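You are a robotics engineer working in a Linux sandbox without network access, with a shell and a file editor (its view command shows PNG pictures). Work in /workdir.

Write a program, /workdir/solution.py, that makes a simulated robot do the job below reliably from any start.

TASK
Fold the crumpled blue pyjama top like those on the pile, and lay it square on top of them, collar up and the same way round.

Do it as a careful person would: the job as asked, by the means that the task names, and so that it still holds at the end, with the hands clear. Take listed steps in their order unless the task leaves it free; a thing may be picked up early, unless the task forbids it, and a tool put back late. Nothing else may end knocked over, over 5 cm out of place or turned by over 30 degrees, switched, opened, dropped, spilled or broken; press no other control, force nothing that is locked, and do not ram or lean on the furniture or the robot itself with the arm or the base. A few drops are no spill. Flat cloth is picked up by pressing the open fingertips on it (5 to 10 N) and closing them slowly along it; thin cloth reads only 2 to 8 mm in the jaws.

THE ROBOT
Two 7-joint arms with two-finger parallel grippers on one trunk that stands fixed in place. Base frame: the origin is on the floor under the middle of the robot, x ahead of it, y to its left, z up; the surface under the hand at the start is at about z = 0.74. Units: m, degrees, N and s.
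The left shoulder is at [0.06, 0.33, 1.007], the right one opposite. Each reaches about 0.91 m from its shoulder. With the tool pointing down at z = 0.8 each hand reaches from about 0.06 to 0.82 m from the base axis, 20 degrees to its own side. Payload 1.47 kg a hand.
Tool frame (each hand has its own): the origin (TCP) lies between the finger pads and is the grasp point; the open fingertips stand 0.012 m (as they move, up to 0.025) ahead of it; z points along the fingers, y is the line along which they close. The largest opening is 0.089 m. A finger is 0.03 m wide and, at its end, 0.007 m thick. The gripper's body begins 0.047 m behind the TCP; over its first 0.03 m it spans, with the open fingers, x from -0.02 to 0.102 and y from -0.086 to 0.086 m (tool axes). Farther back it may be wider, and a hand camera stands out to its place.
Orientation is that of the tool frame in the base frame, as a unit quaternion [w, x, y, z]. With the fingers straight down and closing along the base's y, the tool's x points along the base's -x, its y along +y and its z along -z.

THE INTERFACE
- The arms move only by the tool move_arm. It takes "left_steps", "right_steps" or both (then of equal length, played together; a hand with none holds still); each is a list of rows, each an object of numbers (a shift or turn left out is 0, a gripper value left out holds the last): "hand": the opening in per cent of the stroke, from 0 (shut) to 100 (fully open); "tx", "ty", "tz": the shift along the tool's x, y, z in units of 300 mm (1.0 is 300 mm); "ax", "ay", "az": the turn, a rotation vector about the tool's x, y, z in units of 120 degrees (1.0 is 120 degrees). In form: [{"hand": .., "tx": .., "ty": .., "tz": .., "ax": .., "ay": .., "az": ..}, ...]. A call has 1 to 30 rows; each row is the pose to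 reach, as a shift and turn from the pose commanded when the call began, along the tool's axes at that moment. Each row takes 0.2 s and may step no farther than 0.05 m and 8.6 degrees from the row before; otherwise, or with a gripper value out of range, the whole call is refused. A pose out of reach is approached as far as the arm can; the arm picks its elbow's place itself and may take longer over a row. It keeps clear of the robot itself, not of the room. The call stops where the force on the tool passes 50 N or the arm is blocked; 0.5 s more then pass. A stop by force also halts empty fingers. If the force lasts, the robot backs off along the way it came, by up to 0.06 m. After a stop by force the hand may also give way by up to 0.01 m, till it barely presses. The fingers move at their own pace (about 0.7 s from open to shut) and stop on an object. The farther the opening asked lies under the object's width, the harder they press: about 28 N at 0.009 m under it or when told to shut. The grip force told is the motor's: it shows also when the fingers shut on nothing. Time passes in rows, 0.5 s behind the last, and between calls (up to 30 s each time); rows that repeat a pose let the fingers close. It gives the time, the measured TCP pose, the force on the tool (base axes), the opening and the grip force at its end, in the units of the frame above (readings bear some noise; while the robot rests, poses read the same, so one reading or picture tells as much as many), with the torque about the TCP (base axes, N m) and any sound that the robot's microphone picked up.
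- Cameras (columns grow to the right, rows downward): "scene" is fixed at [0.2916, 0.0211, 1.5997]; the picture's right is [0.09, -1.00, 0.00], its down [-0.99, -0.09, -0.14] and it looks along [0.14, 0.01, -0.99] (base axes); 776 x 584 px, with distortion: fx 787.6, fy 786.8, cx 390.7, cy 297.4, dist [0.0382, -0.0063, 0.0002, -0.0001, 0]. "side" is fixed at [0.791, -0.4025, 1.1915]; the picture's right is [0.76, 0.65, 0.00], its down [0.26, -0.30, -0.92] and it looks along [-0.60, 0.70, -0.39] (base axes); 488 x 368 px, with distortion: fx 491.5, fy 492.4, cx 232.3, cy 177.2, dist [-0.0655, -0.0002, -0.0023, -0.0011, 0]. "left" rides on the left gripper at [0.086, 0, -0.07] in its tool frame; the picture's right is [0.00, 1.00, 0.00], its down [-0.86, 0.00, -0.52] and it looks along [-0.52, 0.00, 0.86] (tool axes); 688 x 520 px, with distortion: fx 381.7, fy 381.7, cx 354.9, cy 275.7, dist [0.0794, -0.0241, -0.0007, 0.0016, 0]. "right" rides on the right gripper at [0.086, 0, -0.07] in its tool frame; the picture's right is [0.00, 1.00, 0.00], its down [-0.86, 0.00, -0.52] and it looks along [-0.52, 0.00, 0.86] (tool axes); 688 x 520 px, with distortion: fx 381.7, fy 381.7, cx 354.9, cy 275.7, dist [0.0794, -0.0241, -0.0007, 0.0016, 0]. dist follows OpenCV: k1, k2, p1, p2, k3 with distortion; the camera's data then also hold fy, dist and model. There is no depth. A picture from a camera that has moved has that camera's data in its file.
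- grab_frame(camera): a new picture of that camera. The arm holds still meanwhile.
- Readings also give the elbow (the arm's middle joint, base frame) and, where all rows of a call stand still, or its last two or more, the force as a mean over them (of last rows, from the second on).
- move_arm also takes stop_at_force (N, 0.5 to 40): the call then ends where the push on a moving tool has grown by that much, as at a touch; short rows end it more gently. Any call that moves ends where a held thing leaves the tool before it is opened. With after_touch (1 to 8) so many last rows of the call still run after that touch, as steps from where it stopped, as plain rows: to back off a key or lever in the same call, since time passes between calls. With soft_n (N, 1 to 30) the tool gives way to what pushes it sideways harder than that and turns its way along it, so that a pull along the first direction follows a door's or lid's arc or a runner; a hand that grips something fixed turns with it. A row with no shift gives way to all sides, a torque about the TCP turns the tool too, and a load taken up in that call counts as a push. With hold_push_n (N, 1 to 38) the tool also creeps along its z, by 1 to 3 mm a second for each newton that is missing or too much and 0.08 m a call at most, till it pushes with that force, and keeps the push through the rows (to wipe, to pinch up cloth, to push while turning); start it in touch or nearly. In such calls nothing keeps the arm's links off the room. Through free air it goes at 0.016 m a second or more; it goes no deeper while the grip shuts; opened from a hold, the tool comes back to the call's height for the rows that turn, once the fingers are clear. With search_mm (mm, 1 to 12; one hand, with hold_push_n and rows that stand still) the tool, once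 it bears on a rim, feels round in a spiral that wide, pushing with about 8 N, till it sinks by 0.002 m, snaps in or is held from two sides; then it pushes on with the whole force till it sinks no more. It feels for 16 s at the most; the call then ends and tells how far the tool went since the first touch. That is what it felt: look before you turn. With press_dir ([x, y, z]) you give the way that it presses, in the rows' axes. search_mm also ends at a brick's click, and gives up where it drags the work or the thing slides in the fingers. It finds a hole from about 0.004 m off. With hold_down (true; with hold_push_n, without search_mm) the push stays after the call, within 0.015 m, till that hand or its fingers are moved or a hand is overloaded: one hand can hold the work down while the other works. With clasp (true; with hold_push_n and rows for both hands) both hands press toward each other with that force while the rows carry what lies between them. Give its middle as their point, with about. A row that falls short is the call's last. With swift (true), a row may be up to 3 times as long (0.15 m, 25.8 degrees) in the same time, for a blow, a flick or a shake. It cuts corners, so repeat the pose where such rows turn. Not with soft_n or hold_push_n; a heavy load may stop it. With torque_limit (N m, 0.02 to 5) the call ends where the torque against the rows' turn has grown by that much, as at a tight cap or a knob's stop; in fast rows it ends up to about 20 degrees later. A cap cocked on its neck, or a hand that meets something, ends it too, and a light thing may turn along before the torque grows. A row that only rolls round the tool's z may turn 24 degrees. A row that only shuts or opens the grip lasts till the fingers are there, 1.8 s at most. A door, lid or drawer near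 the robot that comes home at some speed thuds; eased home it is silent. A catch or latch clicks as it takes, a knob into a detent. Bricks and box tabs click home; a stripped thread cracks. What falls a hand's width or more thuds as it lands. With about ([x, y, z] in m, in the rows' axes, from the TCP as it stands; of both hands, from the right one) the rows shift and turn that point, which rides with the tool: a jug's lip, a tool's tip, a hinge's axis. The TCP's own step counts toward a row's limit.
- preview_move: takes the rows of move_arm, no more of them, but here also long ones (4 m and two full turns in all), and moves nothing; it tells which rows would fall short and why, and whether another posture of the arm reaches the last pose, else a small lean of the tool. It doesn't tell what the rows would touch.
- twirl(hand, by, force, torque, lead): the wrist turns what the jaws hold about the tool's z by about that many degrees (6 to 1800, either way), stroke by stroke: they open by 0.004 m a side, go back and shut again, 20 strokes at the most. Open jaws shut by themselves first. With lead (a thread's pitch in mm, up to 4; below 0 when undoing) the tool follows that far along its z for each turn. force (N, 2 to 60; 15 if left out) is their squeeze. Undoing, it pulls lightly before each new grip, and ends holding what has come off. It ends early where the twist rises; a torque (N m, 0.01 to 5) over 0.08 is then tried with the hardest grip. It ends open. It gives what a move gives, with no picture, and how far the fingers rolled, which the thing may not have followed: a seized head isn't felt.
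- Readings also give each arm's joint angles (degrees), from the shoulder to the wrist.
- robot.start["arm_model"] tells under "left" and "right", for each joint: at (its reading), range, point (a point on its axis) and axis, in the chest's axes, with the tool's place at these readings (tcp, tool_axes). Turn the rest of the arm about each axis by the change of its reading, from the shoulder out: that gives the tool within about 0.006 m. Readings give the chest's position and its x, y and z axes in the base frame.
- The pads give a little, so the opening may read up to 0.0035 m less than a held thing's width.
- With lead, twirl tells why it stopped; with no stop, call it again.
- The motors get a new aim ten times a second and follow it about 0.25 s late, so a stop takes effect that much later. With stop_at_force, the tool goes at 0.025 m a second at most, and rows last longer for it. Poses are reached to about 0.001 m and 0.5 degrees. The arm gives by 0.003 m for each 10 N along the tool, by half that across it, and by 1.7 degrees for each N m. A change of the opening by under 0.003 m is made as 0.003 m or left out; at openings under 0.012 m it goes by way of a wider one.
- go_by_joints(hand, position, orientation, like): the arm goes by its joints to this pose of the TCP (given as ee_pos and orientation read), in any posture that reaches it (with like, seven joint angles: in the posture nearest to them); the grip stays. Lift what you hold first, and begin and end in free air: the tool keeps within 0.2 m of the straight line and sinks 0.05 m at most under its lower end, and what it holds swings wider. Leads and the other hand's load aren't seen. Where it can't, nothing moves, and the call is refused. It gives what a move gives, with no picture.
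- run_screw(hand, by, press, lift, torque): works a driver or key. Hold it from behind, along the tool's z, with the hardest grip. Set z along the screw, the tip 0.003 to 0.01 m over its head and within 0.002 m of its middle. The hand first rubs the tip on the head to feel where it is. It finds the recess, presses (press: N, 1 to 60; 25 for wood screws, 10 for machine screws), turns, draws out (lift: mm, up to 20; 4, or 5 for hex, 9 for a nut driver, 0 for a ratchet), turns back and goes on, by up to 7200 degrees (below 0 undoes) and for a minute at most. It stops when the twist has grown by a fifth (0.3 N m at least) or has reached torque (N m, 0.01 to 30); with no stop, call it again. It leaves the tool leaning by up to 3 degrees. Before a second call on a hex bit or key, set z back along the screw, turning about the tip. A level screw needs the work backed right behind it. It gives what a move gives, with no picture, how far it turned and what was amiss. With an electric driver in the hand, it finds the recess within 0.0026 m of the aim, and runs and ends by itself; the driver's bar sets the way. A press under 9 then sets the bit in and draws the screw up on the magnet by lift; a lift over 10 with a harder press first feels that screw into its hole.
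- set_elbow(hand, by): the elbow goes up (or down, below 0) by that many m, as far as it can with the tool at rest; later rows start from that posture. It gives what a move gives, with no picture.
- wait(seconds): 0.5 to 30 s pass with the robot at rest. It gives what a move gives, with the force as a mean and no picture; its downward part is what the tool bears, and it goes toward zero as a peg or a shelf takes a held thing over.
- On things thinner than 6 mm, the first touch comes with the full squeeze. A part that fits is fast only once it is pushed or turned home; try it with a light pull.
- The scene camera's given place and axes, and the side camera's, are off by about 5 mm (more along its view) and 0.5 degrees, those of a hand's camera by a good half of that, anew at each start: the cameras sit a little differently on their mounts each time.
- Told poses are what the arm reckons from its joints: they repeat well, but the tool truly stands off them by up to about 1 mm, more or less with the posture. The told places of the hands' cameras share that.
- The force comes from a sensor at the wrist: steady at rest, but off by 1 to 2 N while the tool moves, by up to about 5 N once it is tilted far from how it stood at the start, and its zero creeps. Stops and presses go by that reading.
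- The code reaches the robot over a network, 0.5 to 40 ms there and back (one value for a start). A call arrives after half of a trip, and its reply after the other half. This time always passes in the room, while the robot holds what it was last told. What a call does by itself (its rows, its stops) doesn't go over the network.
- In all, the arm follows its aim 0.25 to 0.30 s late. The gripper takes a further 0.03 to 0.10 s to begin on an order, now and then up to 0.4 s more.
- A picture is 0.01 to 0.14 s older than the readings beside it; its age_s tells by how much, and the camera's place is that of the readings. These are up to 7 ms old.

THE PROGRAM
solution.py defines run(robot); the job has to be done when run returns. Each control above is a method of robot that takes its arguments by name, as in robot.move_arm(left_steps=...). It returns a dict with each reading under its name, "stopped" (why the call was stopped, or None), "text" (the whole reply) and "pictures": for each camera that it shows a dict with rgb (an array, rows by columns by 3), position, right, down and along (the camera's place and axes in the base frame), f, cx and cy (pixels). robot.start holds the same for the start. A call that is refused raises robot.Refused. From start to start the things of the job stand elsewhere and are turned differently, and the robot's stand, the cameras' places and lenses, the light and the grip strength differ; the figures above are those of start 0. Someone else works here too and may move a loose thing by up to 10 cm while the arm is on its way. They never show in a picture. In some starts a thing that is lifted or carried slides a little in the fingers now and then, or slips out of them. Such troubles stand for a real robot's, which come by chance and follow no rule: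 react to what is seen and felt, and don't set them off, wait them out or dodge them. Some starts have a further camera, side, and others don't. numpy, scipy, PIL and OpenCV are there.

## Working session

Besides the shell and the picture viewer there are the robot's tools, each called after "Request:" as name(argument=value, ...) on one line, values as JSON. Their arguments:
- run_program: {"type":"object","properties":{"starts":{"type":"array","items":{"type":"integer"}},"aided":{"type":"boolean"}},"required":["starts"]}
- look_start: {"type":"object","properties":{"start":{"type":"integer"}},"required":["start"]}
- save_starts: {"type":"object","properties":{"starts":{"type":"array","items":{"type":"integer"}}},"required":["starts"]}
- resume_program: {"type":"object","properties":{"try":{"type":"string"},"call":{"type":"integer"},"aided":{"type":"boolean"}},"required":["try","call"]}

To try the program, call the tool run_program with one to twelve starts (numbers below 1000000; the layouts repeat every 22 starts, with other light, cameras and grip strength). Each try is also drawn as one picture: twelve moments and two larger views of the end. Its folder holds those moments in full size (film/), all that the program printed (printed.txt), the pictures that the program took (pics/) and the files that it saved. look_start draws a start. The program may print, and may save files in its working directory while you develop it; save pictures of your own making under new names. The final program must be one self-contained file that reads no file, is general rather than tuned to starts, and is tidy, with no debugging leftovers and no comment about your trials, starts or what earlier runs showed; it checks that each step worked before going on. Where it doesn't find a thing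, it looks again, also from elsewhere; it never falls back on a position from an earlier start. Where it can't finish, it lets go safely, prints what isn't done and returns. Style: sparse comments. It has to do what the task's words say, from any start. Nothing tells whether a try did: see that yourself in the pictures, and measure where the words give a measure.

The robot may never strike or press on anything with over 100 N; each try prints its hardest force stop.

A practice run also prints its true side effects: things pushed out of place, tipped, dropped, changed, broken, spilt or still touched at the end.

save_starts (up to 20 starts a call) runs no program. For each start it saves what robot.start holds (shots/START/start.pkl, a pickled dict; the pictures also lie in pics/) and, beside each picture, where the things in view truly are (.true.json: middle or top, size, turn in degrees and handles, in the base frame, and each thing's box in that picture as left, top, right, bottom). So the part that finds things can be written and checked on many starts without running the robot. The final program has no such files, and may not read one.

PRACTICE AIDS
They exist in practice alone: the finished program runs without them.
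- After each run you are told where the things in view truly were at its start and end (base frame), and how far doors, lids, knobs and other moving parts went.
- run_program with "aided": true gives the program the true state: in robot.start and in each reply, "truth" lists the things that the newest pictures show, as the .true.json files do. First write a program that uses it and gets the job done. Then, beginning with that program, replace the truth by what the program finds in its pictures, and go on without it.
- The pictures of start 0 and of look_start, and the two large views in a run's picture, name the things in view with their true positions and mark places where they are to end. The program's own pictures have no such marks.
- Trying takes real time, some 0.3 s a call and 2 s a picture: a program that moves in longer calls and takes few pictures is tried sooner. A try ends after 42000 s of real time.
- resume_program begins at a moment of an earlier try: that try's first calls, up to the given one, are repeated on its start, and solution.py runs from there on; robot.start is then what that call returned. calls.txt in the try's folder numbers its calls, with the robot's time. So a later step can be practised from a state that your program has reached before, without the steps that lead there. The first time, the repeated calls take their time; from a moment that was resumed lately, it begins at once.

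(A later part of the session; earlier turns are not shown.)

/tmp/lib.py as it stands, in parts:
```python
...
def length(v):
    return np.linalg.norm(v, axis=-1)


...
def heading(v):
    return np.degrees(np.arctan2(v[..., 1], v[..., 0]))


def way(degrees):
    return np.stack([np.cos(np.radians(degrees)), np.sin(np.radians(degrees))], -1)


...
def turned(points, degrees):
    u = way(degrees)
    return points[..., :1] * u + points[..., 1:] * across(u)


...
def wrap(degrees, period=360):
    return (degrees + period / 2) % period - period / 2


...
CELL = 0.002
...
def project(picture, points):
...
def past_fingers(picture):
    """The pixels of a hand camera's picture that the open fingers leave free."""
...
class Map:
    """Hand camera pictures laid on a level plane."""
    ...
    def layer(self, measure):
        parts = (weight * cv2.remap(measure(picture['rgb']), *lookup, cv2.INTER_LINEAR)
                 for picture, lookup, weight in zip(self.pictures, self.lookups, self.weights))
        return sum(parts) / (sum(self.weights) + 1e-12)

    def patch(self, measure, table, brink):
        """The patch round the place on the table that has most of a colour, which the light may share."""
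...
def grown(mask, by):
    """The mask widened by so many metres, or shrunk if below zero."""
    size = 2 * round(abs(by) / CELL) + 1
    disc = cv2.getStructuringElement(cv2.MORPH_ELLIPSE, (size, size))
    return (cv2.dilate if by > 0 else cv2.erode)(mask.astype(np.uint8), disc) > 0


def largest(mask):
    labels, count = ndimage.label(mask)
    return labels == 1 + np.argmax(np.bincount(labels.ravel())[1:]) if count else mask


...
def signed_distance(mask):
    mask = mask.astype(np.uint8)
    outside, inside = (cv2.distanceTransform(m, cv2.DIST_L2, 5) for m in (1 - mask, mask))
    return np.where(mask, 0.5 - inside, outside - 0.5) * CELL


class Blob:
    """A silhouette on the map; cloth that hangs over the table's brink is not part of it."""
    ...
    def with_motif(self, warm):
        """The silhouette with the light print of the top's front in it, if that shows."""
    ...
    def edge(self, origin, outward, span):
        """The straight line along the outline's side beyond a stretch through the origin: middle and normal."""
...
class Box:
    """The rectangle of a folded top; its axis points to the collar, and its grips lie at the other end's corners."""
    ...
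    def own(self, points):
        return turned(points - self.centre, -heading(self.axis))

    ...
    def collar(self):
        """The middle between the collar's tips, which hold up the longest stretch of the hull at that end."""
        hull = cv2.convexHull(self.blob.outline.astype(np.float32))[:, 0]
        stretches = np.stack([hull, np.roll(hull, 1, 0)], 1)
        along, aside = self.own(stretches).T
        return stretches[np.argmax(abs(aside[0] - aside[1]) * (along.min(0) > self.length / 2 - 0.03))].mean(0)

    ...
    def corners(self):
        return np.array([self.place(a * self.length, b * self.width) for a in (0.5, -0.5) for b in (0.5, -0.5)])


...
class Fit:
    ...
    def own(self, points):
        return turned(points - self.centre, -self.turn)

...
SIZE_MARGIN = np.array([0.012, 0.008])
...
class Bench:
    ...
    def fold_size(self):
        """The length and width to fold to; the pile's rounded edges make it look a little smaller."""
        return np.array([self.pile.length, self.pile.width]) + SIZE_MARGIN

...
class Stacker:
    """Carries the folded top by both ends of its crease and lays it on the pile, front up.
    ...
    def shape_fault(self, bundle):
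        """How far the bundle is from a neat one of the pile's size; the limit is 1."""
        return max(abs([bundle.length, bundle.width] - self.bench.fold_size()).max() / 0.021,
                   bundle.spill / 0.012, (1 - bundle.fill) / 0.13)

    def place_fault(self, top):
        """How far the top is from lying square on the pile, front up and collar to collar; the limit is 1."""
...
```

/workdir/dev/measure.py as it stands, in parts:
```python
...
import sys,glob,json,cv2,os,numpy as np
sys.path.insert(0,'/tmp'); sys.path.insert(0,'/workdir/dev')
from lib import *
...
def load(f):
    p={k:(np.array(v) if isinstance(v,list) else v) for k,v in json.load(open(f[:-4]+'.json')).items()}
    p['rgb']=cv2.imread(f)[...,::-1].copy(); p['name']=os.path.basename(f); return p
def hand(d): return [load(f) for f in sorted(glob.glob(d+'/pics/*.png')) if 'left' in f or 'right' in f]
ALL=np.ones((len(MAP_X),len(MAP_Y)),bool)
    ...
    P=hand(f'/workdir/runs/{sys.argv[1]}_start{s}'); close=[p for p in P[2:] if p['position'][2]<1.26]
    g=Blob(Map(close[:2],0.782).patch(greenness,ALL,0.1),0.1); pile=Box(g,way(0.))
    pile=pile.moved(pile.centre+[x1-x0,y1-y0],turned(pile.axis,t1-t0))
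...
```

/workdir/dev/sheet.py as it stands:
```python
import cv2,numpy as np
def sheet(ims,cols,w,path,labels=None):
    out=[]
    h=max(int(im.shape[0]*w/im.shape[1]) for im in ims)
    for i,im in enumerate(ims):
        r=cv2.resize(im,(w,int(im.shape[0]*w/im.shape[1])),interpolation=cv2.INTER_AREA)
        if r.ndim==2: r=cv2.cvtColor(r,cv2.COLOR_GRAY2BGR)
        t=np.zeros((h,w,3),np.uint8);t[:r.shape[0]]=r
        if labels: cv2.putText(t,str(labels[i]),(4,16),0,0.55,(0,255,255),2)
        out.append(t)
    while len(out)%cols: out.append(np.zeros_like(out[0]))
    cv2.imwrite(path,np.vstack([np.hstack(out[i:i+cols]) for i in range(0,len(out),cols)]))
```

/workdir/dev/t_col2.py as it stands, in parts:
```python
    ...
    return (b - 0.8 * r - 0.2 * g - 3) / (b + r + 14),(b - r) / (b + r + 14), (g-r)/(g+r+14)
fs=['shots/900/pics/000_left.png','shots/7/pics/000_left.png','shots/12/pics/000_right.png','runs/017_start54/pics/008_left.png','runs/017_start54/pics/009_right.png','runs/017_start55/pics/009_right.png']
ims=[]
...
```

View /workdir/view/a.png

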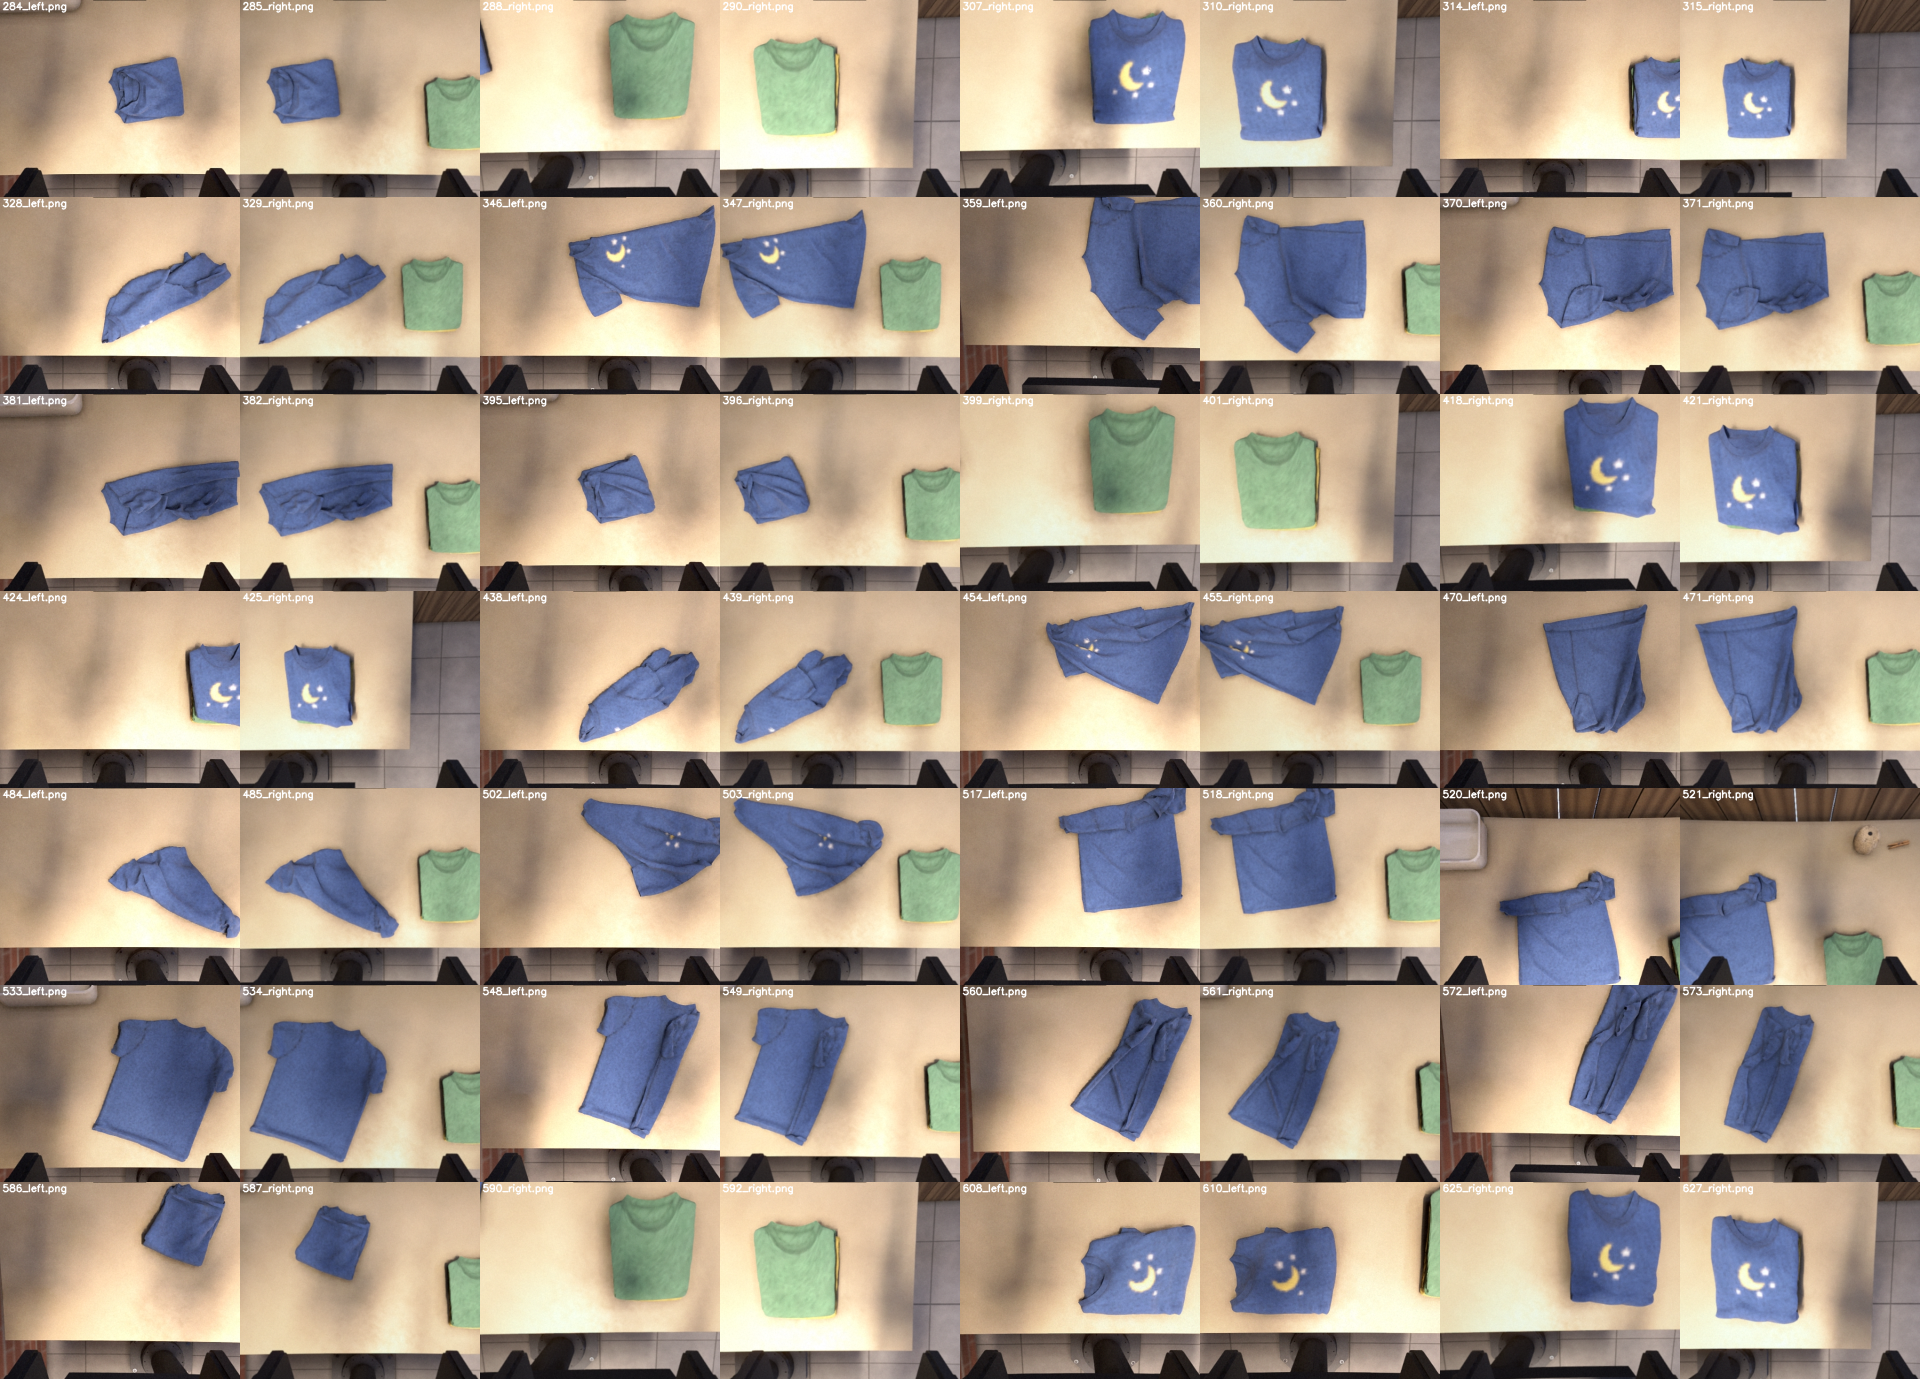

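```bash
cd /workdir && cat > dev/t_stray.py <<'E'
import sys; sys.path.insert(0,'/workdir/dev')
from measure import *
d='/workdir/runs/024_start134/pics/'
ims=[]
for pile,top in ((('288','290'),('307','310')),(('399','401'),('418','421')),(('590','592'),('625','627'))):
    g=Map([load(d+n+'_right.png') for n in pile],.782).patch(greenness,ALL,.1); off=signed_distance(g)
    v=Map([load(d+n+'_right.png') for n in top],.782); L=v.layer(greenness)
    stray=largest(grown((L>0)&(off>.012)&(off<.12),-.002))
    rgb=np.dstack([v.layer(lambda im:np.float32(im[...,k])) for k in range(3)])
    print(stray.sum()*CELL**2, 'greenness',np.percentile(L[stray],[50,100]) if stray.any() else None, rgb[stray].mean(0), 'pile',np.percentile(Map([load(d+n+'_right.png') for n in pile],.782).layer(greenness)[g],[5,50]))
    im=np.uint8(rgb)[...,::-1].copy(); im[stray]=(0,0,255); c=np.argwhere(g).mean(0).astype(int)
    ims.append(im[c[0]-130:c[0]+130,c[1]-130:c[1]+130][::-1,::-1].copy())
sheet(ims,3,400,'/workdir/view/a.png')
E
python dev/t_stray.py
```

```text
0.003036 greenness [0.00529117 0.01151971] [241.70766758 245.54386231 225.42522759] pile [0.08882043 0.11954077]
0.0029879999999999998 greenness [0.00706078 0.01604411] [245.40634249 249.97555102 228.04017998] pile [0.08927446 0.1189959 ]
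0.0013599999999999999 greenness [0.00601193 0.01379167] [238.7523498  242.94105411 219.63958265] pile [0.09431262 0.11943107]
```

View /workdir/view/a.png

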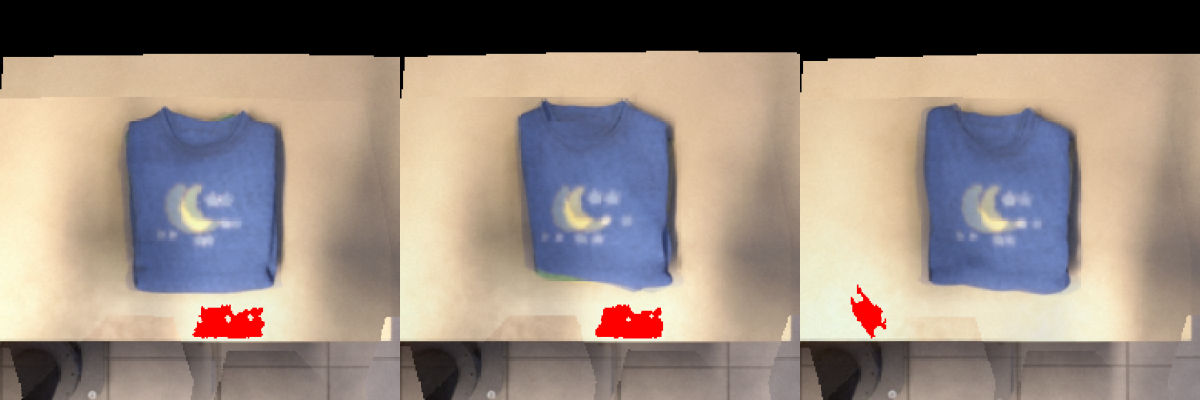

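```bash
cd /workdir && cat > dev/story.py <<'E'
"""story.py RUN [cols] [w]: one map crop for each pair of hand pictures"""
import sys; sys.path.insert(0,'/workdir/dev')
from measure import *
ims=[];labs=[]
for r in sys.argv[1].split(','):
  P=hand('/workdir/runs/'+r)[2:]
  for a,b in zip(P[::2],P[1::2]):
    z=.79 if a['position'][2]<1.26 else .746
    gx,gy=np.meshgrid(np.arange(.98,.2,-.0025),np.arange(.55,-.7,-.0025),indexing='ij'); pts=np.dstack([gx,gy,np.full(gx.shape,z)])
    acc=0;w=0
    for p in (a,b):
        lk=project(p,pts); k=cv2.remap(past_fingers(p),*lk,0)*((p['position'][2]-z)/length(pts-p['position']))**30
        acc=acc+k[...,None]*cv2.remap(p['rgb'],*lk,1); w=w+k
    ims.append(np.uint8(acc/(w[...,None]+1e-30))[...,::-1].copy()); labs.append(r[-3:]+' '+a['name'][:3])
sheet(ims,int(sys.argv[2]) if len(sys.argv)>2 else 7,int(sys.argv[3]) if len(sys.argv)>3 else 280,'/workdir/view/a.png',labs)
E
python dev/story.py 024_start135
```

```text
(no output)
```

View /workdir/view/a.png

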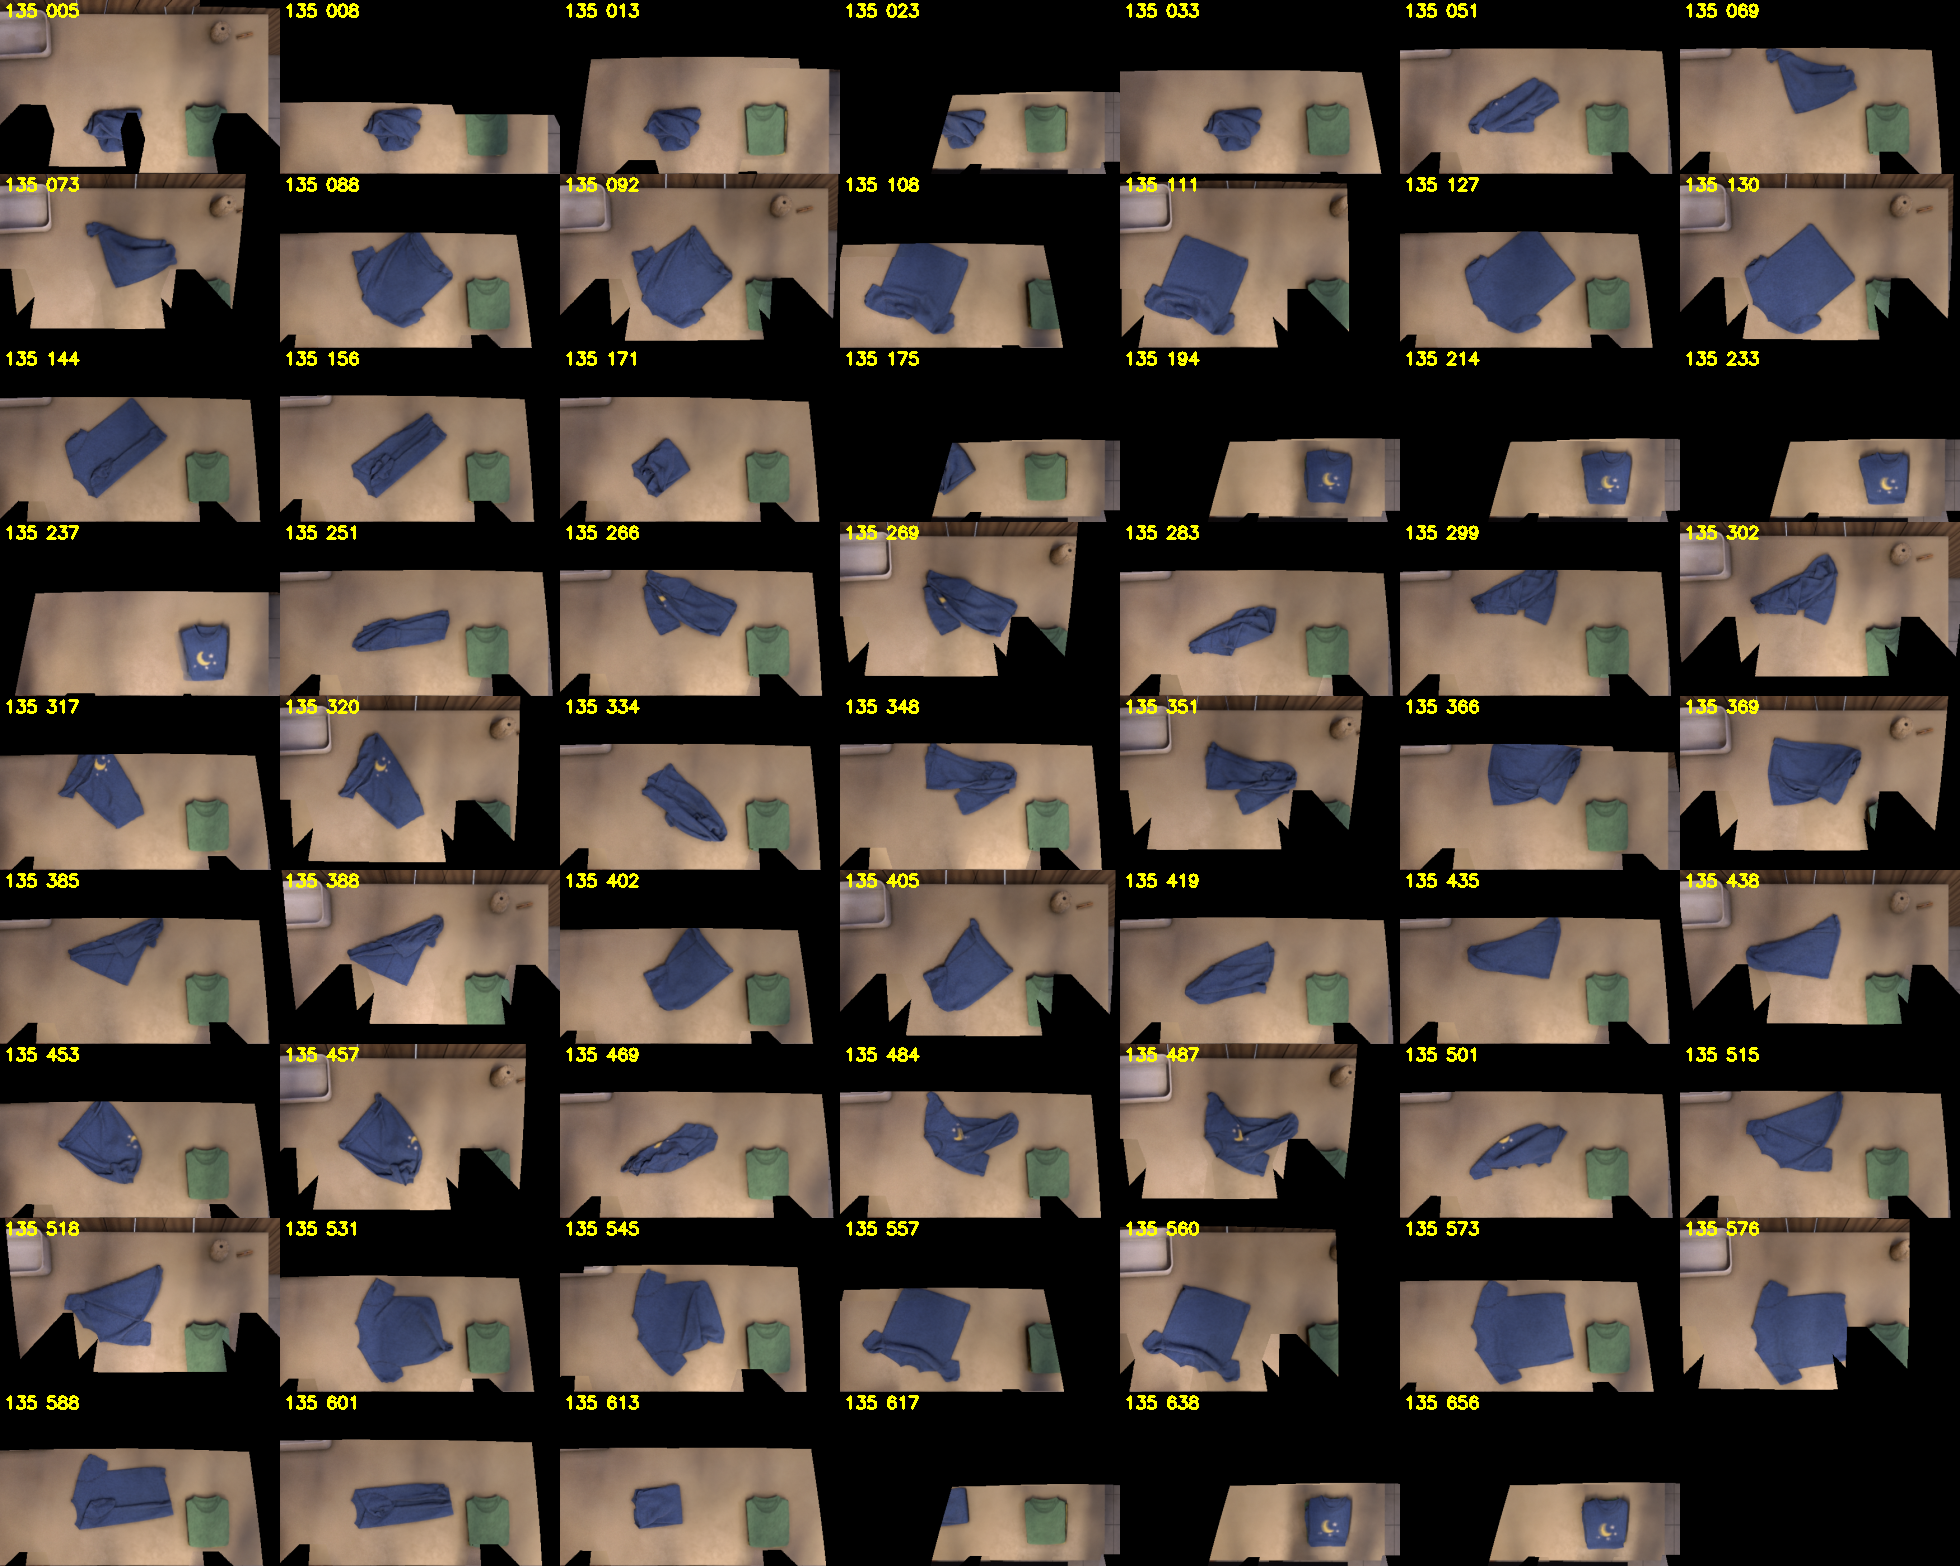

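```bash
cd /workdir && python dev/story.py 024_start128,024_start127 8 245
```

```text
(no output)
```

View /workdir/view/a.png

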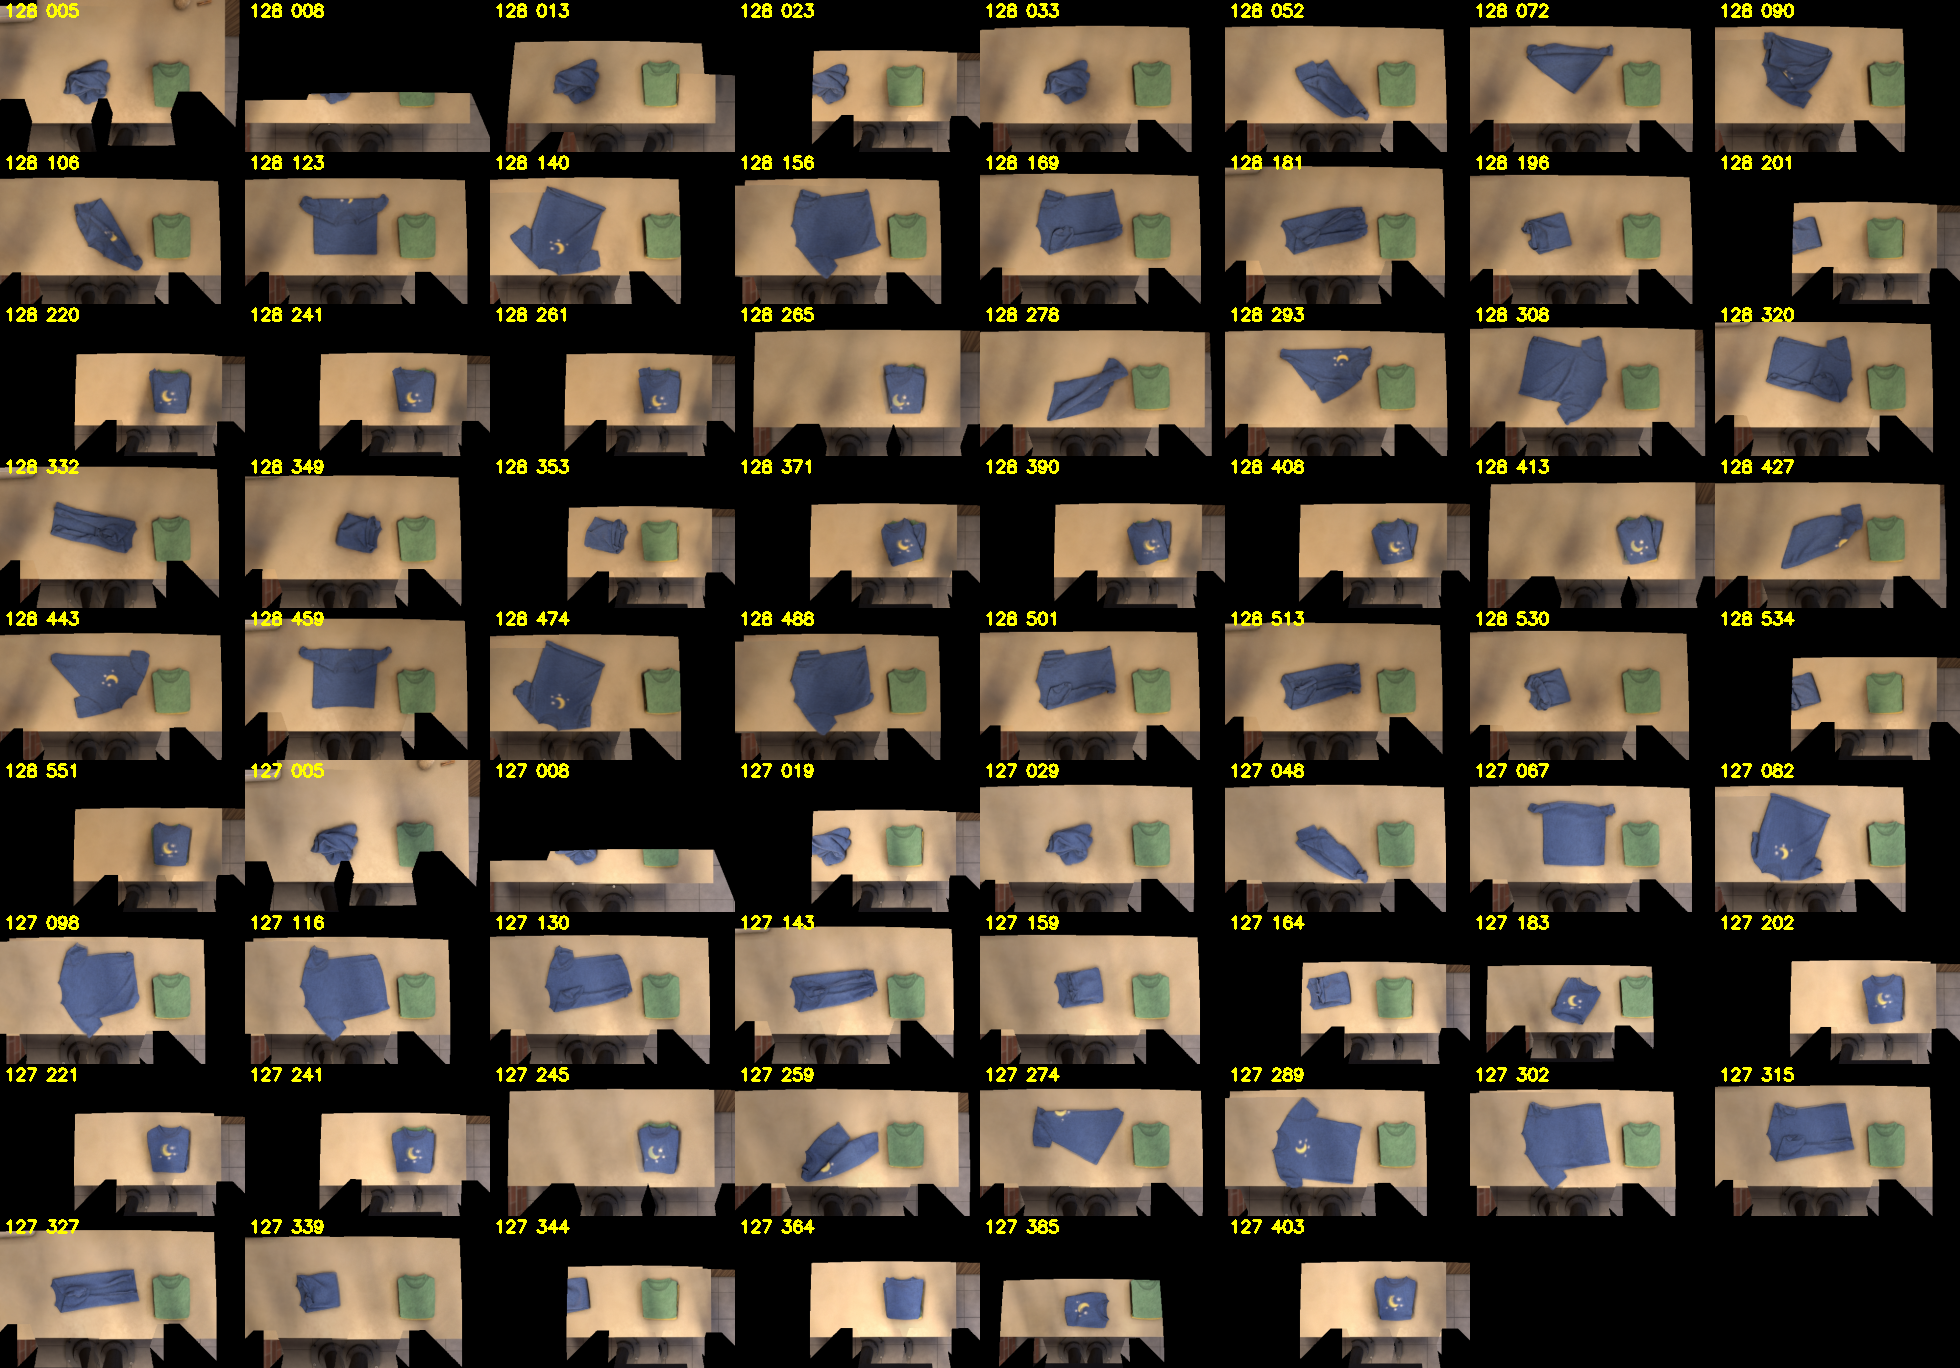

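```bash
cd /workdir; for s in 125 126 127 128 129 130 131 132 133 134 135 136; do d=runs/024_start$s; echo $s $(stat -c %y $d/pics/000_left.png | cut -c12-19) $(stat -c %y $(ls $d/pics/*.png | sed -n 6p) | cut -c12-19) $(stat -c %y $(ls $d/pics/*.png | tail -n 1) | cut -c12-19) $(stat -c %y $d/film.png | cut -c12-19); done
cat > dev/t_land.py <<'E'
import sys; sys.path.insert(0,'/workdir/dev')
from measure import *
import pickle
out=[]
for d in sorted(glob.glob('/workdir/runs/02[234]_*')):
    P=[p for p in hand(d)[2:] if p['position'][2]<1.26]; pile=None
    for a,b in zip(P[::2],P[1::2]):
        g=Map([a,b],.782).patch(greenness,ALL,.1); v=Map([a,b],.794); m=v.patch(blueness,ALL,.1)
        bl=Blob(m,.1) if m.sum()*CELL**2>.02 else None
        mid=(a['position'][1]+b['position'][1])/2
        if g.sum()*CELL**2>.03 and not (grown(g,.004)&~v.seen).any() and (bl is None or abs(bl.centre[1]-mid)>abs(Blob(g,.1).centre[1]-mid)):
            pile=Box(Blob(g,.1),way(0.)); continue
        if bl and pile and length(bl.centre-pile.centre)<.045:
            bl=bl.with_motif(np.where(v.seen,v.layer(print_warmth),-1)); top=Box(bl,pile.axis)
            gx,gy=np.meshgrid(np.arange(.15,-.15,-.001),np.arange(.15,-.15,-.001),indexing='ij')
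            pts=np.dstack([pile.centre+turned(np.dstack([gx,gy]),heading(pile.axis)),np.full(gx.shape,.796)])
            im=cv2.remap(b['rgb'],*project(b,pts),1)[...,::-1].copy()
            out.append((d[-3:],a['name'][:3],np.packbits(bl.mask),bl.motif,np.packbits(pile.blob.mask),im))
pickle.dump(out,open('/tmp/land.pkl','wb')); print(len(out))
E
timeout 560 python dev/t_land.py
```

```text
125 00:00:00 00:00:00 00:00:00 00:00:00
126 00:00:00 00:00:00 00:00:00 00:00:00
127 00:00:00 00:00:00 00:00:00 00:00:00
128 00:00:00 00:00:00 00:00:00 00:00:00
129 00:00:00 00:00:00 00:00:00 00:00:00
130 00:00:00 00:00:00 00:00:00 00:00:00
131 00:00:00 00:00:00 00:00:00 00:00:00
132 00:00:00 00:00:00 00:00:00 00:00:00
133 00:00:00 00:00:00 00:00:00 00:00:00
134 00:00:00 00:00:00 00:00:00 00:00:00
135 00:00:00 00:00:00 00:00:00 00:00:00
136 00:00:00 00:00:00 00:00:00 00:00:00
72
```

```bash
cd /workdir && cat > dev/t_land2.py <<'E'
import sys; sys.path.insert(0,'/workdir/dev')
from measure import *
import pickle, types
un=lambda m:np.unpackbits(m)[:ALL.size].reshape(ALL.shape)>0
ims=[];labs=[]
L=pickle.load(open('/tmp/land.pkl','rb'))
for s,n,m,motif,pm,im in L:
    b=Blob(un(m),.1); b.motif=motif; pile=Box(Blob(un(pm),.1),way(0.)); top=Box(b,pile.axis)
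    bench=types.SimpleNamespace(pile=pile,fold_size=lambda:np.array([pile.length,pile.width])+SIZE_MARGIN)
    st=Stacker(None,bench,None); f=max(st.shape_fault(top),st.place_fault(top))
    foot=wrap(heading(-b.edge(top.centre,-top.axis,0.12)[1])-heading(pile.axis))
    cv2.putText(im,f'fill {top.fill:.2f} foot {foot:+.0f}',(3,290),0,.6,(255,255,255),2)
    if f<1.25: ims.append(im); labs.append(f'{s} {n} f{f:.2f}')
    half=bench.fold_size()/2
    print(s,n,f'f {f:.2f} size {abs([top.length,top.width]-2*half).max()/.021:.2f} spill {top.spill/.012:.2f} fill {top.fill:.3f} out {(abs(pile.own(b.outline)) - half).max() / 0.0175:.2f} in {(half - abs(pile.own(top.corners()))).max() / 0.019:.2f} turn {wrap(heading(top.axis)-heading(pile.axis)):+.1f} foot {foot:+.1f} collar {top.own(top.collar())[1]:+.3f} {pile.own(top.collar())[1]:+.3f} motif', None if motif is None else np.round(top.own(motif)-[top.length/2-.135,0],3))
sheet(ims,8,245,'/workdir/view/a.png',labs)
E
python dev/t_land2.py
```

```text
101 190 f 0.68 size 0.31 spill 0.36 fill 0.955 out 0.42 in 0.68 turn +0.4 foot -0.9 collar -0.003 -0.011 motif [-0.004  0.017]
102 352 f 0.54 size 0.10 spill 0.13 fill 0.958 out 0.37 in 0.54 turn -2.8 foot -2.8 collar -0.001 -0.002 motif [-0.005  0.006]
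103 180 f 0.87 size 0.24 spill 0.57 fill 0.917 out 0.28 in 0.67 turn +3.4 foot -7.2 collar +0.015 +0.018 motif [-0.002  0.028]
103 201 f 0.81 size 0.28 spill 0.64 fill 0.895 out 0.48 in 0.12 turn -1.2 foot -13.1 collar -0.007 -0.007 motif [-0.015  0.03 ]
103 223 f 0.81 size 0.09 spill 0.62 fill 0.932 out 0.65 in 0.70 turn -4.0 foot -12.5 collar -0.012 -0.013 motif [-0.023  0.023]
103 396 f 0.70 size 0.13 spill 0.49 fill 0.955 out 0.32 in 0.39 turn +2.3 foot -2.7 collar -0.015 -0.011 motif [-0.016  0.017]
104 178 f 1.16 size 0.40 spill 0.39 fill 0.963 out 1.16 in 1.01 turn -2.2 foot -2.2 collar -0.006 -0.021 motif [0.004 0.013]
104 202 f 1.50 size 0.82 spill 0.63 fill 0.949 out 1.50 in 0.34 turn +1.5 foot -0.8 collar -0.004 +0.009 motif [-0.01   0.012]
104 223 f 1.68 size 1.16 spill 0.76 fill 0.929 out 1.68 in 0.62 turn +3.9 foot +0.1 collar -0.033 -0.019 motif [-0.024  0.013]
104 368 f 1.67 size 0.28 spill 0.18 fill 0.942 out 1.15 in 1.67 turn -8.6 foot -9.4 collar +0.003 -0.025 motif [-0.004  0.023]
104 388 f 1.20 size 0.26 spill 0.44 fill 0.931 out 0.74 in 0.98 turn +4.0 foot +2.4 collar -0.025 -0.010 motif [-0.024  0.026]
104 408 f 2.70 size 0.72 spill 1.00 fill 0.919 out 1.09 in 0.87 turn +5.1 foot +1.2 collar +0.039 +0.057 motif [-0.043  0.026]
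105 174 f 0.72 size 0.45 spill 0.72 fill 0.955 out 0.28 in 0.65 turn -3.6 foot -9.6 collar -0.001 -0.009 motif [-0.008  0.011]
106 215 f 1.03 size 0.29 spill 0.31 fill 0.950 out 0.55 in 1.03 turn +4.8 foot +2.5 collar +0.002 +0.013 motif [-0.     0.016]
106 236 f 0.60 size 0.31 spill 0.42 fill 0.927 out 0.43 in 0.11 turn -0.6 foot -8.2 collar -0.004 -0.007 motif [-0.017  0.015]
107 250 f 0.50 size 0.26 spill 0.46 fill 0.955 out 0.50 in 0.28 turn +2.0 foot +2.0 collar -0.003 +0.002 motif [-0.003  0.011]
108 259 f 1.48 size 0.32 spill 0.16 fill 0.933 out 0.58 in 0.97 turn +3.6 foot +2.1 collar +0.018 +0.031 motif [-0.018  0.024]
108 280 f 2.51 size 0.15 spill 0.12 fill 0.946 out 0.72 in 0.82 turn -5.2 foot -5.2 collar -0.036 -0.053 motif [-0.033  0.019]
109 248 f 0.63 size 0.15 spill 0.35 fill 0.942 out 0.43 in 0.63 turn +2.4 foot -5.2 collar -0.005 -0.001 motif [0.002 0.011]
110 259 f 0.67 size 0.38 spill 0.63 fill 0.948 out 0.67 in 0.07 turn -0.4 foot +1.0 collar -0.006 -0.006 motif [-0.008  0.017]
111 294 f 1.48 size 0.24 spill 0.78 fill 0.955 out 1.03 in 1.48 turn +7.9 foot -5.7 collar +0.002 +0.026 motif [0.008 0.021]
111 313 f 1.15 size 0.25 spill 0.89 fill 0.953 out 1.15 in 0.87 turn -3.6 foot -17.8 collar -0.000 -0.014 motif [0.005 0.015]
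111 333 f 0.63 size 0.33 spill 0.60 fill 0.952 out 0.13 in 0.63 turn -2.0 foot -11.2 collar +0.006 +0.002 motif [0.004 0.019]
112 299 f 0.72 size 0.25 spill 0.22 fill 0.960 out 0.56 in 0.72 turn -0.7 foot -3.0 collar +0.001 +0.009 motif [0.01  0.012]
113 180 f 1.18 size 0.79 spill 0.46 fill 0.968 out 0.68 in 1.04 turn -3.8 foot -2.2 collar -0.012 -0.025 motif [-0.005  0.009]
113 200 f 0.75 size 0.52 spill 0.30 fill 0.957 out 0.75 in 0.35 turn +2.4 foot +1.0 collar -0.013 -0.006 motif [-0.006  0.008]
114 167 f 1.02 size 0.17 spill 0.60 fill 0.960 out 1.00 in 0.79 turn -2.2 foot -1.3 collar -0.008 -0.022 motif [0.007 0.004]
114 192 f 0.65 size 0.29 spill 0.60 fill 0.948 out 0.53 in 0.65 turn +1.8 foot -0.4 collar -0.009 -0.005 motif [0.002 0.006]
115 165 f 0.82 size 0.20 spill 0.35 fill 0.943 out 0.82 in 0.63 turn +2.3 foot +0.7 collar -0.001 +0.006 motif [-0.004  0.012]
116 154 f 2.47 size 0.19 spill 0.53 fill 0.923 out 1.51 in 1.14 turn +3.8 foot +9.5 collar +0.030 +0.052 motif [-0.003  0.016]
116 176 f 1.32 size 0.29 spill 0.81 fill 0.945 out 0.73 in 0.71 turn +3.5 foot +6.6 collar +0.019 +0.028 motif [-0.004  0.014]
118 153 f 0.92 size 0.78 spill 0.69 fill 0.928 out 0.92 in 0.51 turn +0.1 foot -0.5 collar -0.019 -0.019 motif [0.003 0.004]
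119 331 f 0.39 size 0.13 spill 0.38 fill 0.956 out 0.39 in 0.35 turn -1.1 foot -6.1 collar -0.002 -0.006 motif [-0.003  0.009]
120 262 f 0.85 size 0.66 spill 0.75 fill 0.948 out 0.75 in 0.85 turn +3.0 foot -6.7 collar -0.000 +0.012 motif [-0.001  0.021]
121 189 f 1.39 size 0.46 spill 0.60 fill 0.964 out 0.50 in 1.37 turn +6.6 foot +0.9 collar +0.009 +0.029 motif [0.013 0.024]
121 209 f 0.77 size 0.43 spill 0.30 fill 0.933 out 0.77 in 0.28 turn +2.2 foot -3.5 collar +0.010 +0.014 motif [0.008 0.023]
123 192 f 0.66 size 0.07 spill 0.66 fill 0.952 out 0.47 in 0.29 turn +0.8 foot +0.8 collar -0.012 -0.007 motif [-0.     0.002]
124 189 f 1.28 size 0.33 spill 0.27 fill 0.946 out 0.36 in 0.60 turn +0.2 foot +3.8 collar +0.019 +0.027 motif [0.012 0.027]
125 181 f 1.06 size 0.74 spill 0.77 fill 0.880 out 1.06 in 0.37 turn +1.6 foot -10.7 collar -0.001 -0.003 motif [-0.012  0.024]
125 202 f 0.96 size 0.74 spill 0.70 fill 0.893 out 0.96 in 0.43 turn +0.4 foot -10.9 collar -0.009 -0.009 motif [-0.018  0.026]
126 210 f 0.38 size 0.32 spill 0.29 fill 0.950 out 0.07 in 0.29 turn -0.8 foot -3.1 collar -0.005 -0.006 motif [0.001 0.014]
127 202 f 1.33 size 1.11 spill 0.76 fill 0.958 out 1.33 in 0.41 turn +3.7 foot +3.7 collar -0.004 +0.006 motif [0.004 0.017]
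127 221 f 1.05 size 0.90 spill 0.78 fill 0.930 out 1.05 in 0.01 turn +1.8 foot -3.9 collar -0.014 -0.007 motif [-0.     0.015]
127 241 f 1.09 size 0.86 spill 0.72 fill 0.925 out 1.09 in 0.30 turn +1.3 foot -6.3 collar -0.014 -0.008 motif [-0.004  0.011]
127 364 f inf size 0.42 spill 0.64 fill 0.953 out 0.94 in 0.35 turn -0.2 foot -1.4 collar +0.015 +0.021 motif None
127 403 f 0.92 size 0.48 spill 0.70 fill 0.936 out 0.92 in 0.16 turn +0.2 foot +0.2 collar -0.005 -0.008 motif [0.001 0.014]
128 220 f 1.03 size 0.25 spill 1.03 fill 0.902 out 0.75 in 0.31 turn +0.5 foot -3.1 collar +0.013 +0.012 motif [-0.012  0.025]
128 241 f 1.42 size 0.42 spill 1.42 fill 0.921 out 1.17 in -0.01 turn -0.7 foot -3.8 collar +0.016 +0.015 motif [-0.029  0.022]
128 261 f 1.62 size 0.64 spill 0.67 fill 0.919 out 0.95 in 0.02 turn +1.5 foot -1.5 collar +0.001 +0.004 motif [-0.045  0.024]
128 371 f 2.10 size 1.09 spill 1.14 fill 0.867 out 1.34 in 0.13 turn +0.3 foot +12.7 collar +0.040 +0.044 motif [-0.003  0.007]
128 390 f 1.32 size 0.77 spill 0.85 fill 0.912 out 1.02 in 0.64 turn +3.6 foot +14.3 collar +0.024 +0.028 motif [-0.002  0.007]
128 408 f 1.47 size 1.01 spill 1.15 fill 0.876 out 1.47 in 0.31 turn -1.1 foot +7.2 collar +0.029 +0.027 motif [-0.014  0.002]
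128 551 f 0.97 size 0.29 spill 0.45 fill 0.948 out 0.95 in 0.97 turn -5.4 foot -6.2 collar +0.012 -0.004 motif [-0.001  0.018]
129 169 f 0.93 size 0.09 spill 0.93 fill 0.945 out 0.49 in 0.36 turn -1.7 foot -1.7 collar +0.007 +0.002 motif [0.003 0.015]
130 252 f 1.11 size 0.55 spill 0.39 fill 0.956 out 0.45 in 1.11 turn -4.5 foot -1.3 collar +0.008 -0.007 motif [-0.005  0.027]
130 270 f 1.00 size 0.17 spill 1.00 fill 0.950 out 0.63 in 0.40 turn +0.7 foot +0.7 collar +0.009 +0.015 motif [-0.016  0.031]
131 293 f 0.87 size 0.25 spill 0.55 fill 0.946 out 0.50 in 0.63 turn +4.6 foot +4.6 collar +0.010 +0.018 motif [0.002 0.016]
132 182 f 0.59 size 0.29 spill 0.40 fill 0.970 out 0.20 in 0.59 turn -2.5 foot -2.5 collar +0.002 -0.001 motif [-0.016  0.009]
133 196 f 0.95 size 0.42 spill 0.95 fill 0.971 out 0.78 in 0.45 turn -0.9 foot -2.7 collar +0.008 +0.002 motif [-0.001  0.013]
133 215 f 1.41 size 0.33 spill 1.41 fill 0.949 out 0.67 in 0.70 turn +2.5 foot -2.0 collar -0.001 +0.004 motif [-0.013  0.011]
133 232 f 1.08 size 0.13 spill 1.08 fill 0.938 out 1.06 in 0.33 turn -2.9 foot -4.1 collar -0.005 -0.010 motif [-0.026  0.012]
133 448 f 0.77 size 0.21 spill 0.49 fill 0.967 out 0.77 in 0.55 turn +1.4 foot +1.4 collar +0.007 +0.010 motif [0.009 0.013]
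134 194 f 0.92 size 0.17 spill 0.19 fill 0.944 out 0.56 in 0.71 turn +4.9 foot +3.3 collar +0.008 +0.019 motif [-0.003  0.021]
134 307 f 0.72 size 0.38 spill 0.17 fill 0.937 out 0.72 in 0.21 turn +0.4 foot -1.5 collar -0.005 -0.012 motif [-0.003  0.015]
134 418 f 1.04 size 0.32 spill 1.04 fill 0.944 out 0.46 in 0.37 turn +2.1 foot -12.2 collar +0.009 +0.014 motif [-0.013  0.028]
134 625 f 0.70 size 0.30 spill 0.61 fill 0.951 out 0.70 in -0.00 turn -0.2 foot -7.8 collar +0.008 +0.007 motif [-0.006  0.009]
135 194 f 2.16 size 0.77 spill 0.41 fill 0.938 out 1.39 in 0.82 turn -6.9 foot -1.7 collar -0.023 -0.045 motif [-0.    -0.007]
135 214 f 1.78 size 0.79 spill 1.02 fill 0.938 out 1.27 in 0.06 turn -2.2 foot -2.9 collar -0.028 -0.037 motif [-0.01  -0.005]
135 233 f 1.36 size 0.63 spill 0.87 fill 0.933 out 1.33 in 0.32 turn +4.2 foot +0.7 collar -0.029 -0.019 motif [-0.014  0.001]
135 638 f 1.76 size 0.48 spill 0.54 fill 0.923 out 1.29 in 0.34 turn -0.9 foot -0.9 collar -0.026 -0.037 motif [-0.011  0.003]
135 656 f 0.80 size 0.46 spill 0.60 fill 0.942 out 0.68 in 0.47 turn -0.1 foot -1.3 collar -0.017 -0.015 motif [-0.016  0.002]
136 169 f 0.85 size 0.26 spill 0.54 fill 0.941 out 0.46 in 0.71 turn +3.4 foot -3.2 collar +0.010 +0.018 motif [0.001 0.025]
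```

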